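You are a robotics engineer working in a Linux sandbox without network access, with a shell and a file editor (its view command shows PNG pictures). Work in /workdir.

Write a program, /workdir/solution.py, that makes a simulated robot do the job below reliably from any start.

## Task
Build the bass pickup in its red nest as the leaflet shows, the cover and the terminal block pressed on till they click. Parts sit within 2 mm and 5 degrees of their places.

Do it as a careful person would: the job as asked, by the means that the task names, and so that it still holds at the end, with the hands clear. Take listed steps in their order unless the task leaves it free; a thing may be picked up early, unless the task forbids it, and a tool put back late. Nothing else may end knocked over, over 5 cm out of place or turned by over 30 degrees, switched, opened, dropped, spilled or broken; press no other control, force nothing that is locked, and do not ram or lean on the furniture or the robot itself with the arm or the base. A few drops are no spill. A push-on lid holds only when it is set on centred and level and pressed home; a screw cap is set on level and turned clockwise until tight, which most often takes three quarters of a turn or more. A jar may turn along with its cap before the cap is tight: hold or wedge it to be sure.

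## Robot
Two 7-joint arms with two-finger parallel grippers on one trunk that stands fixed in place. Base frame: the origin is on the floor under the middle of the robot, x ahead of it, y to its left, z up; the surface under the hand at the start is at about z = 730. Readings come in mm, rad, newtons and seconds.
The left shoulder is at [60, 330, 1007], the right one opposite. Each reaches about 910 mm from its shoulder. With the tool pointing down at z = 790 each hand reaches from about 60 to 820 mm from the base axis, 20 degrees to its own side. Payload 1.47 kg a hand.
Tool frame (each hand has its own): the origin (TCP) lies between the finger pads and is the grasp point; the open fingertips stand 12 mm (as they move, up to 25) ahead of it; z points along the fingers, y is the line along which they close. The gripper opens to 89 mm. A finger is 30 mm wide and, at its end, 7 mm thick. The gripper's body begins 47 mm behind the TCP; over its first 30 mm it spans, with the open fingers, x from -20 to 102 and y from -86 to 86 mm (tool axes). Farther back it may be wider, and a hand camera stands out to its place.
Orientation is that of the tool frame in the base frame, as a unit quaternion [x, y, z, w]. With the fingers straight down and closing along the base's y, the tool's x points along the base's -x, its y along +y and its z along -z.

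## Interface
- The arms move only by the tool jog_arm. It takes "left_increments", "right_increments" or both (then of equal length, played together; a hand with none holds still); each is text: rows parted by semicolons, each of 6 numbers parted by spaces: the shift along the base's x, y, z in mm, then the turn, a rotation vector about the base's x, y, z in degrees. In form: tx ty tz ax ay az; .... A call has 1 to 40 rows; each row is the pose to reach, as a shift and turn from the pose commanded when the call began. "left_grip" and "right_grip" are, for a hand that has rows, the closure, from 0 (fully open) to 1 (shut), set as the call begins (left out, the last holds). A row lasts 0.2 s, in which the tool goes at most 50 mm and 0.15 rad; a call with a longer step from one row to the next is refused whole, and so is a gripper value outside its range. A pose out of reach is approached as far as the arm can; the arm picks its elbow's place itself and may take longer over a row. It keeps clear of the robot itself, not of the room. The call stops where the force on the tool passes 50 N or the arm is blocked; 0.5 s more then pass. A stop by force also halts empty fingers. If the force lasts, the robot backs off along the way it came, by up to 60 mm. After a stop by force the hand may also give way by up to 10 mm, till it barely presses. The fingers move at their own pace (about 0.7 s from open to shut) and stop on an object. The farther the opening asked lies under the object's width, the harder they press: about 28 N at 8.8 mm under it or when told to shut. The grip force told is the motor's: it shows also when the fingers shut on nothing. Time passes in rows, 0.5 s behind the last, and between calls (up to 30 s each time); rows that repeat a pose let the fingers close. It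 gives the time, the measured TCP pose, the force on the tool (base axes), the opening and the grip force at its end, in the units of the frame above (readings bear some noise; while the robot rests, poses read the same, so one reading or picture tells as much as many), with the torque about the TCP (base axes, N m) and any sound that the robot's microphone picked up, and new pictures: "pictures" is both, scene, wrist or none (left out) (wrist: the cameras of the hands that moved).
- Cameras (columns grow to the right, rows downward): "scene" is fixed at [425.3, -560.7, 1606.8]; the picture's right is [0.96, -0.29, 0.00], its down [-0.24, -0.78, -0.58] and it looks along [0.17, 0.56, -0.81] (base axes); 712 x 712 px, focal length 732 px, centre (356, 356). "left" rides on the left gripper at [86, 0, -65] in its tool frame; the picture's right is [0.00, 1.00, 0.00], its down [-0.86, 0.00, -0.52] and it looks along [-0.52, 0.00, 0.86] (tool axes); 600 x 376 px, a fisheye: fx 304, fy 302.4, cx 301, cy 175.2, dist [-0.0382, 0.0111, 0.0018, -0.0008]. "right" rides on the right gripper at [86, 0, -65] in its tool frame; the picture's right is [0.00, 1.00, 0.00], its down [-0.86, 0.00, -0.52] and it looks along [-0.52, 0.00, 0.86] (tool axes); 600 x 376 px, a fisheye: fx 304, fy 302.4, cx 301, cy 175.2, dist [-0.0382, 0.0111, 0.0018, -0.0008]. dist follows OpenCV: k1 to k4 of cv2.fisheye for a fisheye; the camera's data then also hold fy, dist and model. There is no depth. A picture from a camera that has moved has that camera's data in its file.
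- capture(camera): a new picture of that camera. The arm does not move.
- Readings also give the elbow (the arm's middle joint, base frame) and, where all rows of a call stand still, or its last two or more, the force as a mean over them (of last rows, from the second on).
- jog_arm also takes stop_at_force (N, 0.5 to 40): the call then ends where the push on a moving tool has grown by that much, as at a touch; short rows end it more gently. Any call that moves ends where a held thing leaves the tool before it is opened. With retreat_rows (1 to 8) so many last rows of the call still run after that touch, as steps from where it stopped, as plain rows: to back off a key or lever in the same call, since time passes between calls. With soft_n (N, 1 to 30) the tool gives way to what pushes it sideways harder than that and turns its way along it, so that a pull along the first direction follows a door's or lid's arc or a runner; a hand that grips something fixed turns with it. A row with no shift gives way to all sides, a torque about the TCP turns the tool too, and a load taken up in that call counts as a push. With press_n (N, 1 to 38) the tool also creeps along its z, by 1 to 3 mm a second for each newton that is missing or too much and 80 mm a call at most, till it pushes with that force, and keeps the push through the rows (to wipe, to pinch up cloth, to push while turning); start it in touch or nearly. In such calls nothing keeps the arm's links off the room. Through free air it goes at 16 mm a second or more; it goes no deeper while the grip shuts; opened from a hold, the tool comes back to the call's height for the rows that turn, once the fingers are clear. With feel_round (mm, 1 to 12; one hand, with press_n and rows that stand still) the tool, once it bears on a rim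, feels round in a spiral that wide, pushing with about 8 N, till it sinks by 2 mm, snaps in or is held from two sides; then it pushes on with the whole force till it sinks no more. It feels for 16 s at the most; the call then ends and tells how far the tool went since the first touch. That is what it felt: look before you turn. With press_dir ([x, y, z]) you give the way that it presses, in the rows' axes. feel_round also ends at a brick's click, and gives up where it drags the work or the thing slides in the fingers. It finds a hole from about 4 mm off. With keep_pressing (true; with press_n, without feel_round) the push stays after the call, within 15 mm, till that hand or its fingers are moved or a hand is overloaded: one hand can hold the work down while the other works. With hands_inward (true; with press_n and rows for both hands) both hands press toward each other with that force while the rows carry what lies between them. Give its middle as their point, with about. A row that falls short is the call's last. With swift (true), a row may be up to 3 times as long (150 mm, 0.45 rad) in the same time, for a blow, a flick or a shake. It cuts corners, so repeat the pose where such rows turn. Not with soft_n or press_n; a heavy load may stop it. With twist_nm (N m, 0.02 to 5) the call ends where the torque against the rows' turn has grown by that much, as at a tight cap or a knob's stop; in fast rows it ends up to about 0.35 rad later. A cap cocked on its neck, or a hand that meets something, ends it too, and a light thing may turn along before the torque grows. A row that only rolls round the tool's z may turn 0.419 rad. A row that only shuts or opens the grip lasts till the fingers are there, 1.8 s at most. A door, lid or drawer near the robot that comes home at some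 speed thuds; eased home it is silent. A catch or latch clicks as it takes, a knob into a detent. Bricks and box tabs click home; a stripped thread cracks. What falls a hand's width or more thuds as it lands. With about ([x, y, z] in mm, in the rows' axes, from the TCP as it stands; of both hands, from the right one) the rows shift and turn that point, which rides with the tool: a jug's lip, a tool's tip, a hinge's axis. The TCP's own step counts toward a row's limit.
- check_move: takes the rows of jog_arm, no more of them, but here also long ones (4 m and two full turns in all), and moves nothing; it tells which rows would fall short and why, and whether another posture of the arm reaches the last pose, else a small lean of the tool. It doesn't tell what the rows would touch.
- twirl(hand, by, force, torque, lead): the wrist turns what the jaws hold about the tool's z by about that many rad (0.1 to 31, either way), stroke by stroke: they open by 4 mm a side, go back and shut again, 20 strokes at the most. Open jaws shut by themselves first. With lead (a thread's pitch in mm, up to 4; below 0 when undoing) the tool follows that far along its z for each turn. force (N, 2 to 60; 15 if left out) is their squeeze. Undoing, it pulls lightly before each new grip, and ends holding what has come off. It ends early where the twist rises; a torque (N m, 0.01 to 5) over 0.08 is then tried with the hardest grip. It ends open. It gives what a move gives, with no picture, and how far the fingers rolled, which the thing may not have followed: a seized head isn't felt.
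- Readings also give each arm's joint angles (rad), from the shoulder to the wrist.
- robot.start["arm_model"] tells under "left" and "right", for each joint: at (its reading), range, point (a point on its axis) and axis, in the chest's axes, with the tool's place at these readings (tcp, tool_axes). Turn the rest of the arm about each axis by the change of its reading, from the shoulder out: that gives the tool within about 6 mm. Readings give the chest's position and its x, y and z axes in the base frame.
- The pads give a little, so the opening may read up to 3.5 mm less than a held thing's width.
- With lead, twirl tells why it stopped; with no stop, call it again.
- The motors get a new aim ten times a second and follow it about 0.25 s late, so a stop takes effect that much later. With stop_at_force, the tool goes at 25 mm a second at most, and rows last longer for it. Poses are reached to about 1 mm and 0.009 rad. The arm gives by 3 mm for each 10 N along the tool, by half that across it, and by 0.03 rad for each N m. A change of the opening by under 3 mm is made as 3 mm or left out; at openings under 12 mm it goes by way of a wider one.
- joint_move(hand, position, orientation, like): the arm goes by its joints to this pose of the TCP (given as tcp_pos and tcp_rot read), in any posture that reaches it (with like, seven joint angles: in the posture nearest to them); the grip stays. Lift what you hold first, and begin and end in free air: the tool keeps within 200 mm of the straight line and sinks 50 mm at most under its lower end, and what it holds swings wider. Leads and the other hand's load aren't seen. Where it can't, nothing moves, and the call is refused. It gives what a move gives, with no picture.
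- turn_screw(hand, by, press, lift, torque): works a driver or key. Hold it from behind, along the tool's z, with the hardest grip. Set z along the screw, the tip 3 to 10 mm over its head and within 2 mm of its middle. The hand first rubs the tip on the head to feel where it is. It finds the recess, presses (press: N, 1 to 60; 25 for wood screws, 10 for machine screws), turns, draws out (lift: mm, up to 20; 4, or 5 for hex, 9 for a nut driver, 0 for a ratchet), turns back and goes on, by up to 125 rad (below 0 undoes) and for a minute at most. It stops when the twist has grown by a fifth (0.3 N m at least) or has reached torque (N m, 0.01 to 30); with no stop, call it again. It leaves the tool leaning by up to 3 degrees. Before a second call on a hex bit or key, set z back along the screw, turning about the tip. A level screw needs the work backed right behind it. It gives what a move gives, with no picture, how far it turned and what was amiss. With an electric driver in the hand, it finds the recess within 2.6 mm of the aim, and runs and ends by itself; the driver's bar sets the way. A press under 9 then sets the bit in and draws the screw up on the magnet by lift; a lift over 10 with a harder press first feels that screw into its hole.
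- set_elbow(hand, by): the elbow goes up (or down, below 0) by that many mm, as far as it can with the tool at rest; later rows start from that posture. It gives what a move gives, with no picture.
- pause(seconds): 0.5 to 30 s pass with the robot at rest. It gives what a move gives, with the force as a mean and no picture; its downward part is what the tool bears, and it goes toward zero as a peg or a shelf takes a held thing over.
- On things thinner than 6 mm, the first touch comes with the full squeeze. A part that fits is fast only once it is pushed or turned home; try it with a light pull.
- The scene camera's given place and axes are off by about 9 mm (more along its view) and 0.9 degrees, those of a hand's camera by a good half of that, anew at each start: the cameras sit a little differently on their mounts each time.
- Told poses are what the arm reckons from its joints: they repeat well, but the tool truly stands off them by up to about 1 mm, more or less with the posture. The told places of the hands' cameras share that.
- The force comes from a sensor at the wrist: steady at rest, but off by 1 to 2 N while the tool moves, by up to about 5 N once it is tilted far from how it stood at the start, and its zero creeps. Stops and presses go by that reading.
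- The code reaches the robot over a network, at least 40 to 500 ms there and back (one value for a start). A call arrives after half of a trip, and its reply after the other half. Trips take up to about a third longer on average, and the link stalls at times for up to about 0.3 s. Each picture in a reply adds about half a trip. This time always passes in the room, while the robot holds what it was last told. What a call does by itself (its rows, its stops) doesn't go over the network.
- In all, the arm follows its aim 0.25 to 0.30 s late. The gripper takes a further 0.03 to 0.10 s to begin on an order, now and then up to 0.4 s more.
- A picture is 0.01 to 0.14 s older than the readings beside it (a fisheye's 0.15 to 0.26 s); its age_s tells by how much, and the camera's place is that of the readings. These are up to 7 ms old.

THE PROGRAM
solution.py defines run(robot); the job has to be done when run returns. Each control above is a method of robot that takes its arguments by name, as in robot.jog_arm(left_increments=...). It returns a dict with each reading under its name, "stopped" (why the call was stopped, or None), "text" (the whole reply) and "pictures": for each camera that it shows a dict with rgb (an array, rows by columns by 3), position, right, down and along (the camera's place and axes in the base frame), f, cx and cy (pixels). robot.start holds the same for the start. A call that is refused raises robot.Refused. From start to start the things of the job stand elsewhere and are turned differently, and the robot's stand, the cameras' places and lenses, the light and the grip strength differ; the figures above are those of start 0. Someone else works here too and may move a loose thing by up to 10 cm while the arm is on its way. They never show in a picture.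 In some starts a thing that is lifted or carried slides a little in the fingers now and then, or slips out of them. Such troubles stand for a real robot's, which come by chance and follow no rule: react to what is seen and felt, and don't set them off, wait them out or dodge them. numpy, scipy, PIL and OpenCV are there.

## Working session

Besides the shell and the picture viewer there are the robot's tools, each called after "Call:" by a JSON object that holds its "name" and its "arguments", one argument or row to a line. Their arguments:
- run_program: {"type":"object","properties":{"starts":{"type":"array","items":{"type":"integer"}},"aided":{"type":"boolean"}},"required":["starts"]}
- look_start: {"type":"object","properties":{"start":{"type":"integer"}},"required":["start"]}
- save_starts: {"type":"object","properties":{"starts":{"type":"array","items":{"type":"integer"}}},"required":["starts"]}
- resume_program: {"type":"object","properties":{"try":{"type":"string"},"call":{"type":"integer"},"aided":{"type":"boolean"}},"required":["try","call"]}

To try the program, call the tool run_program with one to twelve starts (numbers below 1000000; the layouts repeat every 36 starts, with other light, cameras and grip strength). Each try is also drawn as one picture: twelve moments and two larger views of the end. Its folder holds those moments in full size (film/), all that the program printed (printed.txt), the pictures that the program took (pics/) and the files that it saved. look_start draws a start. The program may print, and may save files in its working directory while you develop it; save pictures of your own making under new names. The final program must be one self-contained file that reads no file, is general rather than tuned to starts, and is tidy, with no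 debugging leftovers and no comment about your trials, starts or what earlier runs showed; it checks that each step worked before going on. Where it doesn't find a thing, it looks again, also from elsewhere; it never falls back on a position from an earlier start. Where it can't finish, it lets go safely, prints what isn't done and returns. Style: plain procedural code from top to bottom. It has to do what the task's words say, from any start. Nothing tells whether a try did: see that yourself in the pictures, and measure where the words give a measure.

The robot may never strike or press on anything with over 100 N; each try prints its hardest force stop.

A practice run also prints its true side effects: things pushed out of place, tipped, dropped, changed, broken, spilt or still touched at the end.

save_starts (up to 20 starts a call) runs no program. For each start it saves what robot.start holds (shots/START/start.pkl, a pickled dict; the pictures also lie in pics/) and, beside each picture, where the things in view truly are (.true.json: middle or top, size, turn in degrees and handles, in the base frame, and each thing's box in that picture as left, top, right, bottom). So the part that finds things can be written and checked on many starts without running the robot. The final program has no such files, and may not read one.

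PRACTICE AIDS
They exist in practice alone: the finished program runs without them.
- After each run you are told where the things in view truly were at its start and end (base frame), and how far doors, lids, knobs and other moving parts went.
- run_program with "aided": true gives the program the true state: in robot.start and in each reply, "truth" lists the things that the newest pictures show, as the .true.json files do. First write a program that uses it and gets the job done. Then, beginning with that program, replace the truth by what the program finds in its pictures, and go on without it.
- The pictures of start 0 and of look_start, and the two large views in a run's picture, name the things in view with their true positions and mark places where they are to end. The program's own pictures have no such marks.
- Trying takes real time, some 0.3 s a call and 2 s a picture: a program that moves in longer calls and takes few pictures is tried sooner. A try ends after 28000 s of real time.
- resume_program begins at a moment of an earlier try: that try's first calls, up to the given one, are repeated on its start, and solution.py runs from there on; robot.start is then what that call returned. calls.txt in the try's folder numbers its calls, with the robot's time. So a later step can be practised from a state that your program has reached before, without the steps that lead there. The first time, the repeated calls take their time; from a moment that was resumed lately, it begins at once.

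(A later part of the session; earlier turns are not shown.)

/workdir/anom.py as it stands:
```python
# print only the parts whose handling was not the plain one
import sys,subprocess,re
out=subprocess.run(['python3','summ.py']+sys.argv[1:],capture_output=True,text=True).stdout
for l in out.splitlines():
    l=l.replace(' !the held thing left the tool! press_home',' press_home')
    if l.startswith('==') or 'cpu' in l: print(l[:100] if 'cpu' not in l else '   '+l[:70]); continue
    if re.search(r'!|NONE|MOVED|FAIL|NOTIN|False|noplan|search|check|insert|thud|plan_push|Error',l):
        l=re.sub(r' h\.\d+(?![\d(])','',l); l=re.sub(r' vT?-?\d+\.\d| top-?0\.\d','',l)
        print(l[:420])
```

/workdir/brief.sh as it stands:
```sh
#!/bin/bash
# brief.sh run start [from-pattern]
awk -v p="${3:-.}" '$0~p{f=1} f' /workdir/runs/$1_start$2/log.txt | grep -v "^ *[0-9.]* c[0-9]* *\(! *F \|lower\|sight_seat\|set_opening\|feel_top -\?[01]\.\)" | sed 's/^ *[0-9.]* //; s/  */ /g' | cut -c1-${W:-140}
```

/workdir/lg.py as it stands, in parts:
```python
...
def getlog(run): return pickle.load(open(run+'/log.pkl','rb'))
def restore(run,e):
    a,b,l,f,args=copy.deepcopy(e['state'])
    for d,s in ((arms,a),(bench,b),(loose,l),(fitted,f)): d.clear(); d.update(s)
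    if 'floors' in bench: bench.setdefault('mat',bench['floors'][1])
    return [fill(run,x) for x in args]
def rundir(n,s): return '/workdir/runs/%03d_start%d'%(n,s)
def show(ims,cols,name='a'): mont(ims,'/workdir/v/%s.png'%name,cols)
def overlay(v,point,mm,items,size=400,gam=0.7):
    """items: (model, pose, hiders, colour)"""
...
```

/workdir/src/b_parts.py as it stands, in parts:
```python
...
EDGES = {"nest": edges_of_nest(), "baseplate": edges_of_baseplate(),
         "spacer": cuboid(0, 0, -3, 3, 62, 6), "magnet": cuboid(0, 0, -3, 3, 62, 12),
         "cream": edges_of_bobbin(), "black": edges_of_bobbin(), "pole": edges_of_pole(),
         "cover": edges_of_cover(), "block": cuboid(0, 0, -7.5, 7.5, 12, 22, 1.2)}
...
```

View /workdir/v/a.png

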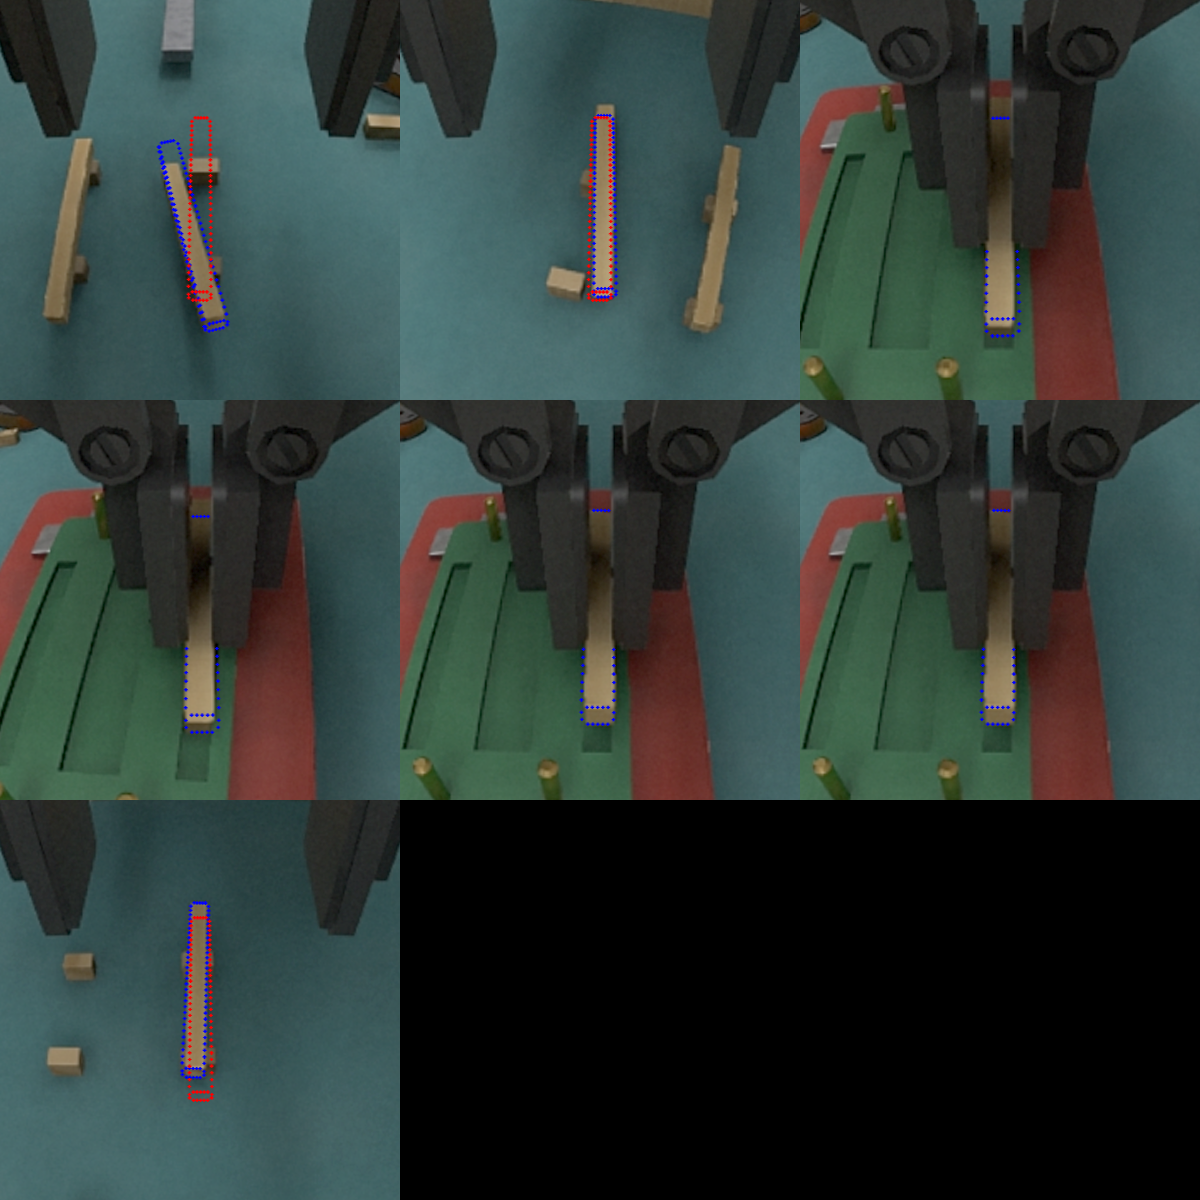

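Call:
{"name": "run_program", "arguments": {
  "starts": [288,290,292,295,296,300,301,302,303,304,305,306],
  "aided": true
}}

```text
start 288: the program ran to its end; ended at 696 s after 295 calls; force stops 0; side effects: none; picture: runs/029_start288/film.png
truly, at the start (base frame, mm): pickup baseplate middle [575.0, 33.0, 750.0], turned -71.0 degrees; bar magnet middle [677.0, 115.0, 751.0], turned -90.0 degrees; maple spacer middle [667.0, 215.0, 751.0], turned -90.0 degrees; maple spacer middle [707.0, 215.0, 751.0], turned -90.0 degrees; black coil bobbin middle [575.0, 257.0, 746.0], turned 57.0 degrees; cream coil bobbin middle [860.0, 243.0, 746.0], turned -26.0 degrees; pole piece middle [540.0, -84.0, 751.0], turned -145.0 degrees; pole piece middle [770.0, -225.0, 751.0], turned -108.0 degrees; pole piece middle [794.0, -367.0, 751.0], turned 1.0 degrees; pole piece middle [508.0, -161.0, 741.0], turned 106.0 degrees; pole piece middle [615.0, -81.0, 751.0], turned -19.0 degrees; pole piece middle [521.0, -187.0, 741.0], turned -69.0 degrees; pole piece middle [717.0, -233.0, 751.0], turned -95.0 degrees; pole piece middle [770.0, -345.0, 751.0], turned 78.0 degrees; pickup cover middle [541.0, -313.0, 750.0], turned 99.0 degrees; terminal block middle [666.0, -254.0, 746.0], turned -23.0 degrees
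truly, at the end (base frame, mm): pickup baseplate middle [703.0, -76.0, 772.0], turned -90.0 degrees; black coil bobbin middle [692.0, -66.0, 778.0], turned 90.0 degrees; cream coil bobbin middle [715.0, -67.0, 778.0], turned -90.0 degrees; pole piece middle [692.0, -57.0, 778.0], turned -76.0 degrees; pole piece middle [715.0, -57.0, 778.0], turned -35.0 degrees; pole piece middle [715.0, -95.0, 778.0], turned 76.0 degrees; pole piece middle [692.0, -95.0, 779.0], turned 106.0 degrees; pole piece middle [715.0, -38.0, 778.0], turned -24.0 degrees; pole piece middle [692.0, -76.0, 778.0], turned -73.0 degrees; pole piece middle [715.0, -76.0, 778.0], turned -97.0 degrees; pole piece middle [692.0, -38.0, 778.0], turned 31.0 degrees; pickup cover middle [703.0, -66.0, 777.0], turned 90.0 degrees; terminal block middle [703.0, -130.0, 775.0], turned -90.0 degrees
The pickup is built.

start 290: the program ran to its end; ended at 673 s after 297 calls; force stops 0; side effects: none; picture: runs/029_start290/film.png
truly, at the start (base frame, mm): pickup baseplate middle [459.0, -40.0, 747.0], turned 85.0 degrees; bar magnet middle [627.0, 215.0, 751.0], turned -90.0 degrees; maple spacer middle [617.0, 315.0, 751.0], turned -90.0 degrees; maple spacer middle [657.0, 315.0, 751.0], turned -90.0 degrees; black coil bobbin middle [506.0, 213.0, 746.0], turned -71.0 degrees; cream coil bobbin middle [782.0, 344.0, 746.0], turned -176.0 degrees; pole piece middle [741.0, -128.0, 751.0], turned -11.0 degrees; pole piece middle [553.0, -5.0, 751.0], turned -26.0 degrees; pole piece middle [669.0, -112.0, 751.0], turned -110.0 degrees; pole piece middle [749.0, -7.0, 751.0], turned -173.0 degrees; pole piece middle [466.0, 123.0, 735.0], turned 84.0 degrees; pole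 piece middle [717.0, -145.0, 751.0], turned -43.0 degrees; pole piece middle [706.0, -361.0, 751.0], turned -171.0 degrees; pole piece middle [754.0, -284.0, 751.0], turned 41.0 degrees; pickup cover middle [469.0, -202.0, 748.0], turned -115.0 degrees; terminal block middle [529.0, 68.0, 746.0], turned -112.0 degrees
truly, at the end (base frame, mm): pickup baseplate middle [652.0, 23.0, 772.0], turned -90.0 degrees; pole piece middle [664.0, 43.0, 778.0], turned 36.0 degrees; pole piece middle [641.0, 43.0, 778.0], turned 14.0 degrees; pole piece middle [664.0, 62.0, 778.0], turned 118.0 degrees; pole piece middle [664.0, 5.0, 778.0], turned -103.0 degrees; pole piece middle [641.0, 5.0, 779.0], turned -166.0 degrees; pole piece middle [641.0, 24.0, 779.0], turned -44.0 degrees; pole piece middle [641.0, 62.0, 778.0], turned 120.0 degrees; pole piece middle [664.0, 24.0, 778.0], turned 40.0 degrees; pickup cover middle [653.0, 33.0, 777.0], turned -91.0 degrees; terminal block middle [652.0, -31.0, 775.0], turned 91.0 degrees
The pickup is built.

start 292: the program ran to its end; ended at 936 s after 333 calls; force stops 0; side effects: none; picture: runs/029_start292/film.png
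truly, at the start (base frame, mm): pickup baseplate middle [513.0, -3.0, 748.0], turned 64.0 degrees; bar magnet middle [677.0, 65.0, 751.0], turned -90.0 degrees; maple spacer middle [667.0, 165.0, 751.0], turned -90.0 degrees; maple spacer middle [707.0, 165.0, 751.0], turned -90.0 degrees; black coil bobbin middle [662.0, 259.0, 746.0], turned 19.0 degrees; cream coil bobbin middle [817.0, 154.0, 746.0], turned -170.0 degrees; pole piece middle [726.0, -395.0, 751.0], turned -76.0 degrees; pole piece middle [529.0, -170.0, 751.0], turned 19.0 degrees; pole piece middle [490.0, -330.0, 741.0], turned -71.0 degrees; pole piece middle [756.0, -283.0, 751.0], turned -116.0 degrees; pole piece middle [626.0, -102.0, 751.0], turned -164.0 degrees; pole piece middle [684.0, -262.0, 751.0], turned -118.0 degrees; pole piece middle [629.0, -343.0, 751.0], turned 165.0 degrees; pole piece middle [807.0, -201.0, 751.0], turned 167.0 degrees; pickup cover middle [547.0, -423.0, 750.0], turned -16.0 degrees; terminal block middle [716.0, -425.0, 746.0], turned -23.0 degrees
truly, at the end (base frame, mm): pickup baseplate middle [703.0, -126.0, 772.0], turned -90.0 degrees; bar magnet middle [703.0, -116.0, 768.0], turned -90.0 degrees; maple spacer middle [683.0, -116.0, 768.0], turned -90.0 degrees; black coil bobbin middle [692.0, -116.0, 778.0], turned 90.0 degrees; cream coil bobbin middle [715.0, -117.0, 778.0], turned -90.0 degrees; pole piece middle [692.0, -107.0, 778.0], turned 149.0 degrees; pole piece middle [692.0, -145.0, 778.0], turned 40.0 degrees; pole piece middle [692.0, -126.0, 778.0], turned 91.0 degrees; pole piece middle [692.0, -88.0, 778.0], turned 157.0 degrees; pole piece middle [715.0, -88.0, 778.0], turned -105.0 degrees; pole piece middle [715.0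, -145.0, 778.0], turned -118.0 degrees; pole piece middle [715.0, -126.0, 778.0], turned -135.0 degrees; pole piece middle [715.0, -107.0, 778.0], turned -169.0 degrees; pickup cover middle [703.0, -116.0, 777.0], turned -90.0 degrees; terminal block middle [703.0, -180.0, 775.0], turned 90.0 degrees
The pickup is built.

start 295: the program ran to its end; ended at 768 s after 306 calls; force stops 0; side effects: none; picture: runs/029_start295/film.png
truly, at the start (base frame, mm): pickup baseplate middle [439.0, 167.0, 746.0], turned 6.0 degrees; bar magnet middle [628.0, 265.0, 751.0], turned -90.0 degrees; maple spacer middle [618.0, 365.0, 751.0], turned -90.0 degrees; maple spacer middle [658.0, 365.0, 751.0], turned -90.0 degrees; black coil bobbin middle [714.0, 253.0, 746.0], turned 98.0 degrees; cream coil bobbin middle [767.0, 18.0, 746.0], turned 106.0 degrees; pole piece middle [741.0, -141.0, 751.0], turned -138.0 degrees; pole piece middle [491.0, -69.0, 751.0], turned 105.0 degrees; pole piece middle [715.0, -186.0, 751.0], turned -70.0 degrees; pole piece middle [568.0, 3.0, 751.0], turned 131.0 degrees; pole piece middle [461.0, -97.0, 735.0], turned 90.0 degrees; pole piece middle [593.0, -179.0, 751.0], turned -171.0 degrees; pole piece middle [527.0, -33.0, 751.0], turned -145.0 degrees; pole piece middle [546.0, -216.0, 751.0], turned -142.0 degrees; pickup cover middle [560.0, -109.0, 750.0], turned -93.0 degrees; terminal block middle [436.0, -16.0, 736.0], turned 65.0 degrees
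truly, at the end (base frame, mm): pickup baseplate middle [653.0, 73.0, 772.0], turned -90.0 degrees; pole piece middle [664.0, 92.0, 778.0], turned -146.0 degrees; pole piece middle [641.0, 73.0, 779.0], turned 149.0 degrees; pole piece middle [642.0, 92.0, 778.0], turned -45.0 degrees; pole piece middle [641.0, 111.0, 778.0], turned 112.0 degrees; pole piece middle [642.0, 54.0, 779.0], turned -164.0 degrees; pole piece middle [664.0, 54.0, 778.0], turned 168.0 degrees; pole piece middle [664.0, 111.0, 778.0], turned 134.0 degrees; pole piece middle [664.0, 73.0, 778.0], turned -157.0 degrees; pickup cover middle [653.0, 83.0, 777.0], turned -90.0 degrees; terminal block middle [653.0, 19.0, 775.0], turned 90.0 degrees
The pickup is built.

start 296: the program ran to its end; ended at 704 s after 309 calls; force stops 0; side effects: none; picture: runs/029_start296/film.png
truly, at the start (base frame, mm): pickup baseplate middle [440.0, 163.0, 747.0], turned -32.0 degrees; bar magnet middle [627.0, 265.0, 751.0], turned -90.0 degrees; maple spacer middle [617.0, 365.0, 751.0], turned -90.0 degrees; maple spacer middle [657.0, 365.0, 751.0], turned -90.0 degrees; black coil bobbin middle [519.0, 295.0, 746.0], turned 166.0 degrees; cream coil bobbin middle [773.0, 310.0, 746.0], turned -90.0 degrees; pole piece middle [679.0, -50.0, 751.0], turned 51.0 degrees; pole piece middle [530.0, 55.0, 751.0], turned 107.0 degrees; pole piece middle [720.0, -212.0, 751.0], turned 149.0 degrees; pole piece middle [464.0, -184.0, 735.0], turned -92.0 degrees; pole piece middle [622.0, -187.0, 751.0], turned -46.0 degrees; pole piece middle [761.0, 55.0, 751.0], turned -151.0 degrees; pole piece middle [731.0, 86.0, 751.0], turned 104.0 degrees; pole piece middle [753.0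, -87.0, 751.0], turned 80.0 degrees; pickup cover middle [660.0, -297.0, 750.0], turned 161.0 degrees; terminal block middle [517.0, -112.0, 746.0], turned -23.0 degrees
truly, at the end (base frame, mm): pickup baseplate middle [653.0, 73.0, 772.0], turned -90.0 degrees; black coil bobbin middle [642.0, 83.0, 778.0], turned 90.0 degrees; pole piece middle [665.0, 92.0, 778.0], turned 164.0 degrees; pole piece middle [665.0, 73.0, 778.0], turned -43.0 degrees; pole piece middle [642.0, 92.0, 778.0], turned -39.0 degrees; pole piece middle [642.0, 54.0, 779.0], turned -15.0 degrees; pole piece middle [642.0, 73.0, 778.0], turned -59.0 degrees; pole piece middle [642.0, 111.0, 778.0], turned -121.0 degrees; pole piece middle [665.0, 54.0, 778.0], turned -1.0 degrees; pole piece middle [665.0, 111.0, 778.0], turned 54.0 degrees; pickup cover middle [653.0, 83.0, 777.0], turned 90.0 degrees; terminal block middle [653.0, 19.0, 775.0], turned 90.0 degrees
The pickup is built.

start 300: the program ran to its end; ended at 877 s after 333 calls; force stops 0; side effects: none; picture: runs/029_start300/film.png
truly, at the start (base frame, mm): pickup baseplate middle [538.0, 104.0, 758.0], turned 20.0 degrees; bar magnet middle [627.0, 115.0, 751.0], turned -90.0 degrees; maple spacer middle [617.0, 215.0, 751.0], turned -90.0 degrees; maple spacer middle [657.0, 215.0, 751.0], turned -90.0 degrees; black coil bobbin middle [706.0, 257.0, 746.0], turned 63.0 degrees; cream coil bobbin middle [812.0, 219.0, 746.0], turned 87.0 degrees; pole piece middle [535.0, -159.0, 751.0], turned -43.0 degrees; pole piece middle [460.0, -337.0, 741.0], turned 179.0 degrees; pole piece middle [664.0, -373.0, 751.0], turned -54.0 degrees; pole piece middle [663.0, -244.0, 751.0],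 turned 59.0 degrees; pole piece middle [654.0, -198.0, 751.0], turned -18.0 degrees; pole piece middle [472.0, -153.0, 741.0], turned -136.0 degrees; pole piece middle [741.0, -2.0, 751.0], turned 10.0 degrees; pole piece middle [754.0, -386.0, 751.0], turned -84.0 degrees; pickup cover middle [566.0, -396.0, 750.0], turned -2.0 degrees; terminal block middle [730.0, 50.0, 746.0], turned 35.0 degrees
truly, at the end (base frame, mm): pickup baseplate middle [653.0, -76.0, 772.0], turned -90.0 degrees; pole piece middle [665.0, -56.0, 778.0], turned 16.0 degrees; pole piece middle [642.0, -76.0, 778.0], turned -180.0 degrees; pole piece middle [642.0, -38.0, 778.0], turned -138.0 degrees; pole piece middle [665.0, -94.0, 778.0], turned 119.0 degrees; pole piece middle [665.0, -38.0, 778.0], turned -73.0 degrees; pole piece middle [642.0, -95.0, 778.0], turned -105.0 degrees; pole piece middle [665.0, -75.0, 778.0], turned 23.0 degrees; pole piece middle [642.0, -57.0, 778.0], turned -17.0 degrees; pickup cover middle [653.0, -66.0, 777.0], turned 91.0 degrees; terminal block middle [653.0, -130.0, 775.0], turned -90.0 degrees
The pickup is built.

start 301: the program ran to its end; ended at 898 s after 343 calls; force stops 0; side effects: none; picture: runs/029_start301/film.png
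truly, at the start (base frame, mm): pickup baseplate middle [617.0, 194.0, 750.0], turned -89.0 degrees; bar magnet middle [677.0, 65.0, 751.0], turned -90.0 degrees; maple spacer middle [667.0, 165.0, 751.0], turned -90.0 degrees; maple spacer middle [707.0, 165.0, 751.0], turned -90.0 degrees; black coil bobbin middle [811.0, 209.0, 746.0], turned 142.0 degrees; cream coil bobbin middle [823.0, 110.0, 746.0], turned -90.0 degrees; pole piece middle [546.0, -269.0, 751.0], turned -108.0 degrees; pole piece middle [771.0, -390.0, 751.0], turned -14.0 degrees; pole piece middle [705.0, -270.0, 751.0], turned -92.0 degrees; pole piece middle [635.0, -198.0, 751.0], turned 111.0 degrees; pole piece middle [620.0, -25.0, 751.0], turned 30.0 degrees; pole piece middle [703.0, -355.0, 751.0], turned -34.0 degrees; pole piece middle [650.0, -277.0, 751.0], turned 23.0 degrees; pole piece middle [778.0, -295.0, 751.0], turned -140.0 degrees; pickup cover middle [525.0, -98.0, 749.0], turned -153.0 degrees; terminal block middle [781.0, -462.0, 746.0], turned 76.0 degrees
truly, at the end (base frame, mm): pickup baseplate middle [702.0, -127.0, 772.0], turned -90.0 degrees; pole piece middle [691.0, -127.0, 778.0], turned 60.0 degrees; pole piece middle [691.0, -107.0, 778.0], turned -100.0 degrees; pole piece middle [714.0, -145.0, 778.0], turned -95.0 degrees; pole piece middle [714.0, -107.0, 778.0], turned -152.0 degrees; pole piece middle [714.0, -126.0, 778.0], turned 31.0 degrees; pole piece middle [691.0, -145.0, 779.0], turned -19.0 degrees; pole piece middle [714.0, -89.0, 778.0], turned -135.0 degrees; pole piece middle [691.0, -89.0, 778.0], turned -175.0 degrees; pickup cover middle [702.0, -117.0, 777.0], turned -90.0 degrees; terminal block middle [703.0, -181.0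, 775.0], turned -89.0 degrees
The pickup is built.

start 302: the program ran to its end; ended at 650 s after 273 calls; force stops 0; side effects: none; picture: runs/029_start302/film.png
truly, at the start (base frame, mm): pickup baseplate middle [489.0, 156.0, 750.0], turned -123.0 degrees; bar magnet middle [628.0, 265.0, 751.0], turned -90.0 degrees; maple spacer middle [618.0, 365.0, 751.0], turned -90.0 degrees; maple spacer middle [658.0, 365.0, 751.0], turned -90.0 degrees; black coil bobbin middle [505.0, 284.0, 746.0], turned -4.0 degrees; cream coil bobbin middle [809.0, 403.0, 746.0], turned 6.0 degrees; pole piece middle [721.0, -302.0, 751.0], turned -88.0 degrees; pole piece middle [577.0, 50.0, 751.0], turned 128.0 degrees; pole piece middle [694.0, -300.0, 751.0], turned -40.0 degrees; pole piece middle [519.0, 33.0, 751.0], turned -15.0 degrees; pole piece middle [694.0, 183.0, 751.0], turned -90.0 degrees; pole piece middle [483.0, -20.0, 751.0], turned -144.0 degrees; pole piece middle [572.0, 82.0, 751.0], turned -30.0 degrees; pole piece middle [521.0, -259.0, 751.0], turned -54.0 degrees; pickup cover middle [602.0, -298.0, 750.0], turned -130.0 degrees; terminal block middle [745.0, -80.0, 746.0], turned -33.0 degrees
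truly, at the end (base frame, mm): pickup baseplate middle [653.0, 73.0, 772.0], turned -90.0 degrees; black coil bobbin middle [642.0, 83.0, 778.0], turned -90.0 degrees; cream coil bobbin middle [664.0, 83.0, 778.0], turned -90.0 degrees; pole piece middle [642.0, 73.0, 779.0], turned -71.0 degrees; pole piece middle [664.0, 93.0, 778.0], turned -134.0 degrees; pole piece middle [665.0, 74.0, 778.0], turned -166.0 degrees; pole piece middle [642.0, 112.0, 778.0], turned -120.0 degrees; pole piece middle [642.0, 93.0, 778.0], turned 105.0 degrees; pole piece middle [642.0, 55.0, 779.0], turned -134.0 degrees; pole piece middle [664.0, 112.0, 778.0], turned -105.0 degrees; pole piece middle [664.0, 55.0, 778.0], turned -17.0 degrees; pickup cover middle [653.0, 83.0, 777.0], turned -90.0 degrees; terminal block middle [653.0, 19.0, 775.0], turned -89.0 degrees
The pickup is built.

start 303: the program ran to its end; ended at 792 s after 296 calls; force stops 0; side effects: none; picture: runs/029_start303/film.png
truly, at the start (base frame, mm): pickup baseplate middle [596.0, 386.0, 755.0], turned 118.0 degrees; bar magnet middle [678.0, 265.0, 751.0], turned -90.0 degrees; maple spacer middle [668.0, 365.0, 751.0], turned -90.0 degrees; maple spacer middle [708.0, 365.0, 751.0], turned -90.0 degrees; black coil bobbin middle [519.0, 224.0, 744.0], turned 77.0 degrees; cream coil bobbin middle [845.0, 390.0, 746.0], turned -6.0 degrees; pole piece middle [591.0, 13.0, 751.0], turned -60.0 degrees; pole piece middle [743.0, -286.0, 751.0], turned -150.0 degrees; pole piece middle [512.0, -87.0, 741.0], turned 159.0 degrees; pole piece middle [599.0, -99.0, 751.0], turned 32.0 degrees; pole piece middle [698.0, -78.0, 751.0], turned 115.0 degrees; pole piece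 middle [608.0, 56.0, 751.0], turned -112.0 degrees; pole piece middle [552.0, -16.0, 751.0], turned -52.0 degrees; pole piece middle [763.0, -77.0, 751.0], turned -136.0 degrees; pickup cover middle [606.0, -201.0, 750.0], turned 93.0 degrees; terminal block middle [798.0, -44.0, 746.0], turned 142.0 degrees
truly, at the end (base frame, mm): pickup baseplate middle [703.0, 73.0, 772.0], turned -90.0 degrees; cream coil bobbin middle [714.0, 82.0, 778.0], turned -90.0 degrees; pole piece middle [715.0, 92.0, 778.0], turned -180.0 degrees; pole piece middle [715.0, 54.0, 778.0], turned 165.0 degrees; pole piece middle [692.0, 54.0, 779.0], turned -132.0 degrees; pole piece middle [715.0, 111.0, 778.0], turned -46.0 degrees; pole piece middle [692.0, 73.0, 778.0], turned 112.0 degrees; pole piece middle [715.0, 73.0, 778.0], turned 105.0 degrees; pole piece middle [692.0, 111.0, 778.0], turned -136.0 degrees; pole piece middle [692.0, 92.0, 778.0], turned -123.0 degrees; pickup cover middle [703.0, 83.0, 777.0], turned 90.0 degrees; terminal block middle [703.0, 19.0, 775.0], turned 90.0 degrees
The pickup is built.

start 304: the program ran to its end; ended at 735 s after 298 calls; force stops 0; side effects: none; picture: runs/029_start304/film.png
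truly, at the start (base frame, mm): pickup baseplate middle [514.0, -89.0, 748.0], turned 46.0 degrees; bar magnet middle [678.0, 65.0, 751.0], turned -90.0 degrees; maple spacer middle [668.0, 165.0, 751.0], turned -90.0 degrees; maple spacer middle [708.0, 165.0, 751.0], turned -90.0 degrees; black coil bobbin middle [576.0, 75.0, 746.0], turned -146.0 degrees; cream coil bobbin middle [824.0, 110.0, 746.0], turned -90.0 degrees; pole piece middle [603.0, -170.0, 751.0], turned 32.0 degrees; pole piece middle [503.0, -350.0, 741.0], turned 24.0 degrees; pole piece middle [684.0, -467.0, 751.0], turned -26.0 degrees; pole piece middle [537.0, -357.0, 751.0], turned 44.0 degrees; pole piece middle [638.0, -341.0, 751.0], turned 174.0 degrees; pole piece middle [770.0, -241.0, 751.0], turned -157.0 degrees; pole piece middle [715.0, -428.0, 751.0], turned 41.0 degrees; pole piece middle [623.0, -124.0, 751.0], turned -2.0 degrees; pickup cover middle [505.0, -234.0, 747.0], turned 41.0 degrees; terminal block middle [596.0, -353.0, 746.0], turned 46.0 degrees
truly, at the end (base frame, mm): pickup baseplate middle [703.0, -127.0, 772.0], turned -90.0 degrees; bar magnet middle [702.0, -117.0, 768.0], turned -90.0 degrees; maple spacer middle [722.0, -118.0, 768.0], turned 90.0 degrees; maple spacer middle [683.0, -117.0, 769.0], turned -90.0 degrees; black coil bobbin middle [691.0, -118.0, 779.0], turned -90.0 degrees; cream coil bobbin middle [714.0, -118.0, 778.0], turned -90.0 degrees; pole piece middle [714.0, -108.0, 778.0], turned 92.0 degrees; pole piece middle [691.0, -146.0, 779.0], turned 14.0 degrees; pole piece middle [692.0, -89.0, 778.0], turned -29.0 degrees; pole piece middle [692.0, -127.0, 779.0], turned -151.0 degrees; pole piece middle [714.0, -127.0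, 778.0], turned -161.0 degrees; pole piece middle [714.0, -146.0, 778.0], turned 77.0 degrees; pole piece middle [692.0, -108.0, 778.0], turned -151.0 degrees; pole piece middle [714.0, -89.0, 778.0], turned -74.0 degrees; pickup cover middle [702.0, -117.0, 778.0], turned 90.0 degrees; terminal block middle [702.0, -181.0, 775.0], turned 90.0 degrees
The pickup is built.

start 305: the program ran to its end; ended at 910 s after 414 calls; force stops 0; side effects: none; picture: runs/029_start305/film.png
truly, at the start (base frame, mm): pickup baseplate middle [493.0, -12.0, 746.0], turned -113.0 degrees; bar magnet middle [677.0, 265.0, 751.0], turned -90.0 degrees; maple spacer middle [667.0, 365.0, 751.0], turned -90.0 degrees; maple spacer middle [707.0, 365.0, 751.0], turned -90.0 degrees; black coil bobbin middle [800.0, 203.0, 746.0], turned -113.0 degrees; cream coil bobbin middle [909.0, 336.0, 746.0], turned -154.0 degrees; pole piece middle [623.0, -63.0, 751.0], turned 116.0 degrees; pole piece middle [652.0, -177.0, 751.0], turned -161.0 degrees; pole piece middle [716.0, -286.0, 751.0], turned -28.0 degrees; pole piece middle [724.0, -207.0, 751.0], turned -52.0 degrees; pole piece middle [617.0, -18.0, 751.0], turned -4.0 degrees; pole piece middle [753.0, -259.0, 751.0], turned -96.0 degrees; pole piece middle [608.0, 59.0, 751.0], turned 129.0 degrees; pole piece middle [584.0, -257.0, 751.0], turned 66.0 degrees; pickup cover middle [579.0, 145.0, 750.0], turned -130.0 degrees; terminal block middle [788.0, 34.0, 746.0], turned -111.0 degrees
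truly, at the end (base frame, mm): pickup baseplate middle [702.0, 73.0, 772.0], turned -90.0 degrees; pole piece middle [714.0, 112.0, 778.0], turned 44.0 degrees; pole piece middle [691.0, 93.0, 778.0], turned -137.0 degrees; pole piece middle [714.0, 74.0, 778.0], turned -120.0 degrees; pole piece middle [691.0, 55.0, 779.0], turned -32.0 degrees; pole piece middle [714.0, 93.0, 778.0], turned -127.0 degrees; pole piece middle [691.0, 74.0, 778.0], turned -104.0 degrees; pole piece middle [691.0, 112.0, 778.0], turned 77.0 degrees; pole piece middle [714.0, 54.0, 778.0], turned 71.0 degrees; pickup cover middle [702.0, 83.0, 777.0], turned 90.0 degrees; terminal block middle [702.0, 19.0, 775.0], turned 90.0 degrees
The pickup is built.

start 306: the program ran to its end; ended at 835 s after 228 calls; force stops 0; side effects: none; picture: runs/029_start306/film.png
truly, at the start (base frame, mm): pickup baseplate middle [508.0, -61.0, 748.0], turned 62.0 degrees; bar magnet middle [677.0, 215.0, 751.0], turned -90.0 degrees; maple spacer middle [667.0, 315.0, 751.0], turned -90.0 degrees; maple spacer middle [707.0, 315.0, 751.0], turned -90.0 degrees; black coil bobbin middle [806.0, 106.0, 746.0], turned 77.0 degrees; cream coil bobbin middle [839.0, 346.0, 746.0], turned 118.0 degrees; pole piece middle [611.0, 3.0, 751.0], turned -78.0 degrees; pole piece middle [696.0, -91.0, 751.0], turned 126.0 degrees; pole piece middle [749.0, -340.0, 751.0], turned 178.0 degrees; pole piece middle [604.0, -112.0, 751.0], turned -179.0 degrees; pole piece middle [703.0, -327.0, 751.0], turned -79.0 degrees; pole piece middle [769.0, -139.0, 751.0], turned -73.0 degrees; pole piece middle [516.0, -242.0, 735.0], turned -87.0 degrees; pole piece middle [723.0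, -221.0, 751.0], turned -77.0 degrees; pickup cover middle [619.0, -235.0, 750.0], turned 94.0 degrees; terminal block middle [746.0, -103.0, 746.0], turned 34.0 degrees
truly, at the end (base frame, mm): pickup baseplate middle [702.0, 23.0, 772.0], turned -90.0 degrees; bar magnet middle [677.0, 215.0, 751.0], turned -90.0 degrees; maple spacer middle [666.0, 316.0, 751.0], turned -90.0 degrees; maple spacer middle [722.0, 33.0, 768.0], turned -90.0 degrees; black coil bobbin middle [806.0, 106.0, 746.0], turned 77.0 degrees; cream coil bobbin middle [839.0, 346.0, 746.0], turned 118.0 degrees; pole piece middle [611.0, 3.0, 751.0], turned -78.0 degrees; pole piece middle [696.0, -91.0, 751.0], turned 126.0 degrees; pole piece middle [749.0, -340.0, 751.0], turned 178.0 degrees; pole piece middle [604.0, -112.0, 751.0], turned -179.0 degrees; pole piece middle [703.0, -327.0, 751.0], turned -79.0 degrees; pole piece middle [769.0, -139.0, 751.0], turned -73.0 degrees; pole piece middle [516.0, -242.0, 735.0], turned -87.0 degrees; pole piece middle [723.0, -221.0, 751.0], turned -77.0 degrees; pickup cover middle [619.0, -235.0, 750.0], turned 94.0 degrees; terminal block middle [746.0, -103.0, 746.0], turned 34.0 degrees
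Not done: spacer 2, magnet, cream bobbin, black bobbin, pole 1, pole 2, pole 3, pole 4, pole 5, pole 6, pole 7, pole 8, cover, block
```

```bash
cd /workdir; python3 anom.py runs/029_* | grep -v "^   .*cpu.*XXX" | cut -c1-330
```

```text
== runs/029_start288
138 baseplate :  MAP x w54.1 T(r t-0 c0.3) !the held thing left the tool! insert baseplate lost search_near baseplate True [575.31  33.0 x w54.1 T(r t-0 c0.3) feel[0.4,-0.5,0.0]? in(0.6,-0.6,-0.2/0.0) fit(0.2,-0.0,0.3;-0.1,0.7).53
   695.4 c294 cpu 27 elbow (594.1, 16) nest [702.48 -76.93 762.3 ]
== runs/029_start290
442 pole 5 :  x w9.5 T(r t-0 c2.3) !the held thing left the tool! insert pole 5 lost search_near pole True [ 696.81 -309.69   xMOVED x w9.1 T(r t-0 c2.3) in(-0.1,0.2,4.3/3.7) fit(-0.1,-0.0,-0.9;0.0,0.0).54
   673.1 c296 cpu 29 elbow (601.1, 194) nest [652.58  22.74 762.23]
== runs/029_start292
499 black :  x w22.1 T(l t-0 c3.9 stage) set_down black True x w0.0 T(r t-0 c1.5 FAIL) search_near black True [607.84  16.99 74 x w22.1 T(r t-0 c1.5) in(0.5,0.5,6.2/4.9) fit(0.4,0.3,-0.2;-0.3,-0.2).50
809 cover :  xNONE search_near cover True [ 547.18 -423.06  w51.7 T(r t-0 c0.6) in(0.5,0.1,0.7/0.0) HEARD-snap press_home cover True
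931 block :  noplan x noplan x noplan search_near block True [ 722.37 -408.34  x x w22.1 T(r t48 c23.5 stage) set_down block True x w22.1 T(r t0 c0.5) in(0.1,-0.4,0.8/0.0) HEARD-snap press_home block True
   935.3 c332 cpu 40 elbow (552.9, 3) nest [ 702.86 -126.8   761.81]
== runs/029_start295
89 baseplate :  MAP x x w54.0 T(l t6 c0.3) !the held thing left the tool! insert baseplate lost fit(0.5,0.7,-0.4;-0.1,-0.2).54
660 pole 8 :  x w9.2 T(l t-0 c3.9 stage) set_down pole True xMOVED search_near pole True [528.36  41.58 744 w8.8 !the held thing left the tool! T(r t-26 c16.8 stage) set_down pole False search_near pole True [530.12  42.6  744 x w9.2 T(r t-26 c16.4 stage) set_down pole True x w9.2 T(r t-0 c2.3) feel[-0.1,1.9,-16.2] in(-0.1,2.1,3
   767.8 c305 cpu 44 elbow (610.1, 120) nest [652.63  73.88 761.95]
== runs/029_start296
472 pole 6 :  x w9.2 T(r t7 c2.9) !the held thing left the tool! insert pole 6 lost search_near pole True [ 708.73 -169.01   x w9.7 T(r t7 c2.9) in(-0.0,0.3,2.9/3.7) fit(-0.0,-0.2,-1.0;0.0,0.0).63
634 cover :  xMOVED search_near cover True [ 610.41 -288.54  x w51.7 T(r t7 c1.3) feel[-1.9,-1.5,0.4] in(-1.7,-1.8,2.0/0.0) HEARD-snap press_home cover True
   704.0 c308 cpu 30 elbow (627.0, 308) nest [652.73  73.13 762.11]
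== runs/029_start300
   876.2 c332 cpu 31 elbow (595.9, 15) nest [651.94 -76.69 761.  ]
== runs/029_start301
442 black :  xMOVED search_near black True [892.67 197.93 74 x w22.1 T(l t40 c18.0 stage) set_down black True x w22.1 T(r t-0 c1.5) in(0.1,-0.0,3.3/4.9) fit(0.0,-0.4,-0.3;-0.2,0.2).60
510 pole 1 :  x w9.2 T(r t-0 c2.2) !the held thing left the tool! insert pole 1 lost search_near pole True [ 666.64 -227.22   x w9.2 T(r t-0 c2.4) in(-0.1,0.2,3.0/3.7) fit(0.1,-0.0,-1.1;0.0,0.0).57
   897.3 c342 cpu 33 elbow (553.8, 3) nest [ 702.9  -126.65  761.7 ]
== runs/029_start302
524 pole 8 :  xMOVED x w9.6 T(r t-0 c2.2) feel[1.5,-1.4,-14.6] in(1.7,-0.8,2.5/3.7) fit(0.1,0.1,-0.1;0.0,0.0).36
   649.4 c272 cpu 46 elbow (570.0, 139) nest [652.72  72.67 762.68]
== runs/029_start303
360 black :  xMOVED xMOVED x w0.0 T(l t1 c1.5 FAIL) search_near black True [519.25 224.06 74 x w22.0 T(l t-5 c1.6) feel[-0.1,-0.2,-6.4] in(-0.2,-0.8,4.3/4.9) fit(0.4,-0.3,0.3;0.2,-0.5).56
   791.1 c295 cpu 28 elbow (585.9, 18) nest [702.76  73.3  761.19]
== runs/029_start304
391 black :  xMOVED x w22.0 T(r t-0 c1.5) feel[-1.1,0.3,-0.6]? in(-1.0,0.4,4.0/4.9) fit(-0.5,0.2,0.6;-0.2,0.6).65
   734.6 c297 cpu 27 elbow (554.0, 3) nest [ 702.98 -127.26  762.13]
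== runs/029_start305
243 spacer 1 :  x w5.5 T(l t-0 c2.1) !the held thing left the tool! insert spacer 1 lost search_near spacer True [700.77 184.77 7 x w5.5 T(l t-0 c5.2) feel[1.0,1.3,0.0] feel[-1.4,-0.2,0.1] NOTIN(-0.2,1.0,1.5/1.0) feel[2.3,2.0,-2.0] feel[-1.6,1.1,0.1] NOTIN(0.9,2.7,2.0/1.0) set_down spacer True insert spacer 1 back x w5.5 T(l t-0
407 spacer 2 :  x w5.5 T(l t-0 c1.2) !the held thing left the tool! insert spacer 2 lost search_near spacer True [694.3  276.85 7 x top-1.0 w62.0 T(l t-0 c5.5 stage) h.28(7.4,2.4,0.5) set_down spacer True x top-1.0 w6.2 T(l t-0 c1.2) set_down spacer True x top-1.0 w62.0 T(l t-0 c2.7 stage) set_down spacer True xMOVED x w5.5 T(l 
539 cream :  xMOVED x w21.8 T(l t33 c22.5 stage) !the held thing left the tool! set_down cream False search_near cream True [809.08 300.4  74 x w21.8 T(l t14 c2.1) !the held thing left the tool! insert cream bobbin lost search_near cream True [785.28 254.28 75 x w23.0 T(l t10 c0.5) feel[-0.5,0.7,-3.0] in(-0.0,0.9,0.5/0.0) fit(0.
   910.2 c413 cpu 46 elbow (553.9, 3) nest [702.74  72.74 762.14]
== runs/029_start306
260 spacer 1 :  x w5.5 T(l t7 c3.7) !the held thing left the tool! insert spacer 1 lost fit(0.5,3.8,-3.4;-0.5,0.3).00 fit(0.5,3.8,-3.5;-0.6,0.0).00 search_near spacer False check spacer 1 NOT SEATED x w5.5 T(l t7 c3.7) feel[-0.6,-1.1,-0.1] in(-0.8,-1.0,-0.6/1.0) fit(0.3,-0.1,-0.6;-0.3,0.2).58
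830 spacer 2 False :  search_near spacer True [ 742.28 -169.74 xMOVED x topNONE T(r t7 c2.8 FAIL) search_near spacer True [ 748.79 -186.87 xMOVED search_near spacer True [ 692.91 -186.97 noplan xMOVED search_near spacer True [ 738.46 -187.21 noplan xMOVED search_near spacer True [ 742.86 -186.73 xMOVED xMOVED search_near spacer 
   835.1 c227 cpu 86 elbow (591.2, 104) nest [702.62  23.75 762.09]
```

```bash
cd /workdir && W=150 ./brief.sh 029 306 "install.*spacer 1" | head -40
```

```text
c78 install spacer 1 True ==========
c81 judge spacer [664.25 -44.35 764.27 -23.6 -25.21 86.95] 0.00
c84 judge spacer [ 742.28 -169.74 754.66 3.17 3.29 90.01] 0.57
c84 search_near spacer True [ 742.28 -169.74 754.66 3.17 3.29 90.01]
c85 examine spacer #85 [ 736.67 -167.34 755.06] d[-5.61 2.4 0.4 ] lean 4
c86 examine spacer #86 [ 736.64 -166.95 755.06] d[-0.02 0.39 0. ] lean 4
c89 feel_top NONE
c90 take spacer right tilt 7 cost 2.8 drop 1.0 open 16 seat True w 0.0 FAILED
c93 judge spacer [ 748.79 -186.87 748.68 -25.56 -21.51 86.78] 0.65
c93 search_near spacer True [ 748.79 -186.87 748.68 -25.56 -21.51 86.78]
c94 examine spacer #94 [ 696.9 -184.23 751.09] d[-51.89 2.64 2.41] lean 0
c97 judge spacer [ 692.91 -186.97 745.89 14.98 14.82 89.18] 0.63
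c97 search_near spacer True [ 692.91 -186.97 745.89 14.98 14.82 89.18]
c97 plan spacer 2 NONE at [ 692.91 -186.97 745.89 14.98 14.82 89.18]
c98 examine spacer #98 [ 738.49 -171.47 751.09] d[45.58 15.5 5.21] lean 0
c101 judge spacer [ 738.46 -187.21 747.45 2.39 2.02 90.17] 0.61
c101 search_near spacer True [ 738.46 -187.21 747.45 2.39 2.02 90.17]
c101 plan spacer 2 NONE at [ 738.46 -187.21 747.45 2.39 2.02 90.17]
c102 examine spacer #102 [ 753.82 -172.39 751.09] d[15.36 14.82 3.64] lean 0
c105 judge spacer [ 742.86 -186.73 755.55 33.56 33.36 85.54] 0.62
c105 search_near spacer True [ 742.86 -186.73 755.55 33.56 33.36 85.54]
c106 examine spacer #106 [ 738.29 -183.46 759.78] d[-4.57 3.27 4.23] lean 43
c107 examine spacer #107 [ 683.01 -183.85 751.09] d[-55.28 -0.39 -8.69] lean 0
c110 judge spacer [ 681.94 -185.63 747.95 24.5 24.51 87.68] 0.68
c110 search_near spacer True [ 681.94 -185.63 747.95 24.5 24.51 87.68]
c111 examine spacer #111 [ 681.68 -185.74 748.11] d[-0.26 -0.11 0.16] lean 31
c114 feel_top -3.5
c120 take spacer right tilt 7 cost 8.3 drop 0.0 open 72 seat False w 71.6 FAILED
c123 judge spacer [ 685.44 -187.52 751.09 0. 0. 89.74] 0.71
c123 search_near spacer True [ 685.44 -187.52 751.09 0. 0. 89.74]
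c124 examine spacer #124 [ 680.8 -185.91 751.09] d[-4.65 1.61 0. ] lean 0
c125 examine spacer #125 [ 680.51 -185.09 751.09] d[-0.29 0.81 0. ] lean 0
c125 plan_push spacer [ 680.51 -185.09 751.09]: ('right', array([ 695., -185., 776.]), array([-30., -0.]))
c133 judge spacer [ 693.37 -186.96 747.46 -25.03 -25.35 87.61] 0.68
c133 search_near spacer True [ 693.37 -186.96 747.46 -25.03 -25.35 87.61]
c133 plan spacer 2 NONE at [ 693.37 -186.96 747.46 -25.03 -25.35 87.61]
c134 examine spacer #134 [ 738.88 -172.5 751.09] d[45.51 14.46 3.64] lean 0
c137 judge spacer [ 738.25 -186.94 747.9 19.48 19.4 88.7 ] 0.67
c137 search_near spacer True [ 738.25 -186.94 747.9 19.48 19.4 88.7 ]
c137 plan spacer 2 NONE at [ 738.25 -186.94 747.9 19.48 19.4 88.7 ]
```

```bash
cd /workdir && sed -n '/install baseplate/,/install spacer 1/p' runs/029_start306/log.txt | cut -c1-170 | head -32; grep -n "map_parts" runs/029_start306/log.txt | cut -c1-260; sed -n '/install.*pole 7/,/install.*pole 8/p' runs/029_start295/log.txt | cut -c1-150 | grep -v lower | head -30
```

```text
 109.1 c29 install baseplate True ==========
 111.7 c30 examine spacer #30 [666.89 316.1  751.09] d[-0.8   1.68  0.  ] lean 0
 116.2 c32 lower touch left [0.09 0.32 7.93] F [-0.6  0.   1.4]
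 117.2 c33 feel_top -0.1
 121.6 c36 lower free left [ 0.39 -0.72 -0.01] F [-0.3 -0.3  0.8]
 122.6 c37 set_opening shut to 5.5
 124.0 c38 take spacer left tilt 7 cost 3.7 drop 1.0 open 16 seat True w 0.0 
 124.4 c39    ! the held thing left the tool  F [-0.4 -0.4  0.8] w 0.0
 128.6 c41 insert spacer 1 lost
 135.0 c44 sight_seat    d[-0.84 -0.3  -0.08  0.05 -0.04 -0.01]
 135.0 c44 sight_seat    d[-0.39 -0.16  0.15  0.14 -0.18 -0.15]
 135.0 c44 sight_fitted spacer 1 #44 [ 0.52  3.81 -3.41 -0.54  0.26  0.1 ] 0.00
 140.5 c45 sight_seat    d[-0.84 -0.3  -0.08  0.05 -0.04 -0.01]
 140.5 c45 sight_seat    d[-0.39 -0.16  0.15  0.14 -0.18 -0.15]
 140.5 c45 sight_seat    d[-0.12 -0.34 -0.05  0.2  -0.34 -0.01]
 140.5 c45 sight_fitted spacer 1 #45 [ 0.54  3.82 -3.46 -0.58  0.03 -0.01] 0.00
 153.4 c48 judge spacer [726.64  -6.21 767.47 -12.2  -10.62  94.43] 0.00
 164.8 c50 judge spacer [680.04  56.82 766.08  -1.68  -1.34  -1.45] 0.00
 182.0 c53 judge spacer [739.97  53.74 797.29 -26.32  -4.86 103.09] 0.00
 194.2 c55 judge spacer [690.16  -8.91 776.85  -9.06  48.86  95.6 ] 0.00
 210.0 c58 judge spacer [690.65  75.41 785.84 -12.65 -60.42 -49.37] 0.00
 222.1 c60 judge spacer [691.53  76.33 785.45 -40.39 -56.05 -54.17] 0.00
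 222.1 c60 search_near spacer False 
 222.1 c60 check spacer 1 NOT SEATED
 225.2 c61 examine spacer #61 [707.57 316.12 751.09] d[0.18 1.34 0.  ] lean 0
 229.8 c63 lower touch left [0.11 0.11 7.93] F [-0.2 -0.2  1.1]
 230.8 c64 feel_top -0.1
 235.2 c67 lower free left [-0.49 -0.55  0.19] F [-0.1  0.   0.5]
 236.2 c68 set_opening shut to 5.5
 237.6 c69 take spacer left tilt 7 cost 3.7 drop 1.0 open 16 seat True w 5.5 
 240.8 c70 sight_held spacer #70 [ 0.29  0.06  0.05 -0.04 -0.45 -0.18] 0.51
 240.8 c70 sight_held spacer #70 [ 0.29  0.06  0.05 -0.04 -0.45 -0.18] 0.51
3:  50.0 c14 map_parts baseplate:[511 -60 742] block:[ 746 -103  745]L cream:[838 344 747] cover:[ 619 -234  750] magnet:[677 216 751] spacer:[668 314 751],[707 315 751] black:[804 106 747] pole:[696 -90 751],[ 703 -325  751],[612   4 751],[ 748 -337  751],[ 6
 517.1 c207 install pole 7 True ==========
 521.4 c208 examine pole #208 [461.93 -96.47 734.45] d[ 1.93 -0.97  0.  ] lean 90
 528.5 c212 set_opening shut to 9.2
 530.2 c213 take pole left tilt -0 cost 3.9 drop 0.0 open 19 seat False w 9.2 
 534.2 c214 sight_held pole #214 [-0.52  0.12  0.09  0.   -0.02  0.  ] 0.48
 542.7 c219 set_down pole True
 552.5 c221 examine pole #221 [529.01  55.01 750.95] d[-0.91 14.78  6.5 ] lean 0
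 566.5 c224 judge pole [528.36  41.58 744.45 -65.93  71.37  65.93] 0.59
 566.5 c224 search_near pole True [528.36  41.58 744.45 -65.93  71.37  65.93]
 575.5 c228 set_opening shut to 8.8
 577.2 c229    ! the held thing left the tool  F [0.9 0.1 0.1] w 0.0
 577.2 c229 take pole right tilt -26 cost 16.8 drop 1.5 open 19 seat False w 0.0 
 582.9 c230 set_down pole False
 600.5 c234 judge pole [530.12  42.6  744.45 -67.23  70.57  67.23] 0.84
 600.5 c234 search_near pole True [530.12  42.6  744.45 -67.23  70.57  67.23]
 604.8 c235 examine pole #235 [530.16  40.89 744.45] d[ 0.04 -1.72 -0.  ] lean 90
 612.2 c239 set_opening shut to 9.2
 613.9 c240 take pole right tilt -26 cost 16.4 drop 1.5 open 19 seat False w 9.2 
 619.7 c241 sight_held pole #241 [ 1.28  0.09 -0.01 -0.    0.06 -0.  ] 0.65
 628.3 c246 set_down pole True
 631.9 c247 examine pole #247 [530.41  40.64 751.48] d[0.14 0.37 0.  ] lean 0
 638.7 c251 set_opening shut to 9.2
 640.3 c252 take pole right tilt -0 cost 2.3 drop 3.7 open 19 seat True w 9.2 
 644.2 c253 sight_held pole #253 [-0.19 -0.18 -0.05 -0.01  0.   -0.  ] 0.54
 644.2 c253 sight_held pole #253 [-0.19 -0.18 -0.05 -0.01  0.   -0.  ] 0.54
 644.2 c253 sight_seat    d[ 0.38 -1.39 -0.85  0.17 -0.15  0.  ] err [ 0.19 -1.55 26.83  0.31 -0.1  -0.38]
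 646.0 c254 sight_held pole #254 [-0.24 -0.14 -0.05 -0.    0.01 -0.  ] 0.49
 646.0 c254 sight_seat    d[ 0.29 -1.29 -0.65  0.29 -0.05 -0.04] err [ 0.5   0.11 19.93  0.41  0.04 -0.34]
 655.3 c257    ! it sank and bears again, or is held from two sides {'l went since the first touch': [-0.1, 1.9, -16.2]} F [1.  0.6 1.2] w 9.2
 655.3 c257 feel_in pole 8 True [-0.11  2.11  3.44] drop 3.7
```

```bash
cd /workdir && cat > t92.py <<'E'
exec(open('/workdir/lg2.py').read())
d=rundir(29,306); ims=[]
for e in getlog(d):
    if e['fn']=='judge' and e['call'] in(84,97,123):
        a=restore(d,e); P=e['result'][1]
        for v in a[0][:2]: ims.append(overlay(v,P[:3,3],110,[(EDGES['spacer'],P,[],(255,0,0))],400))
show(ims,3)
E
python3 t92.py
```

```text
(no output)
```

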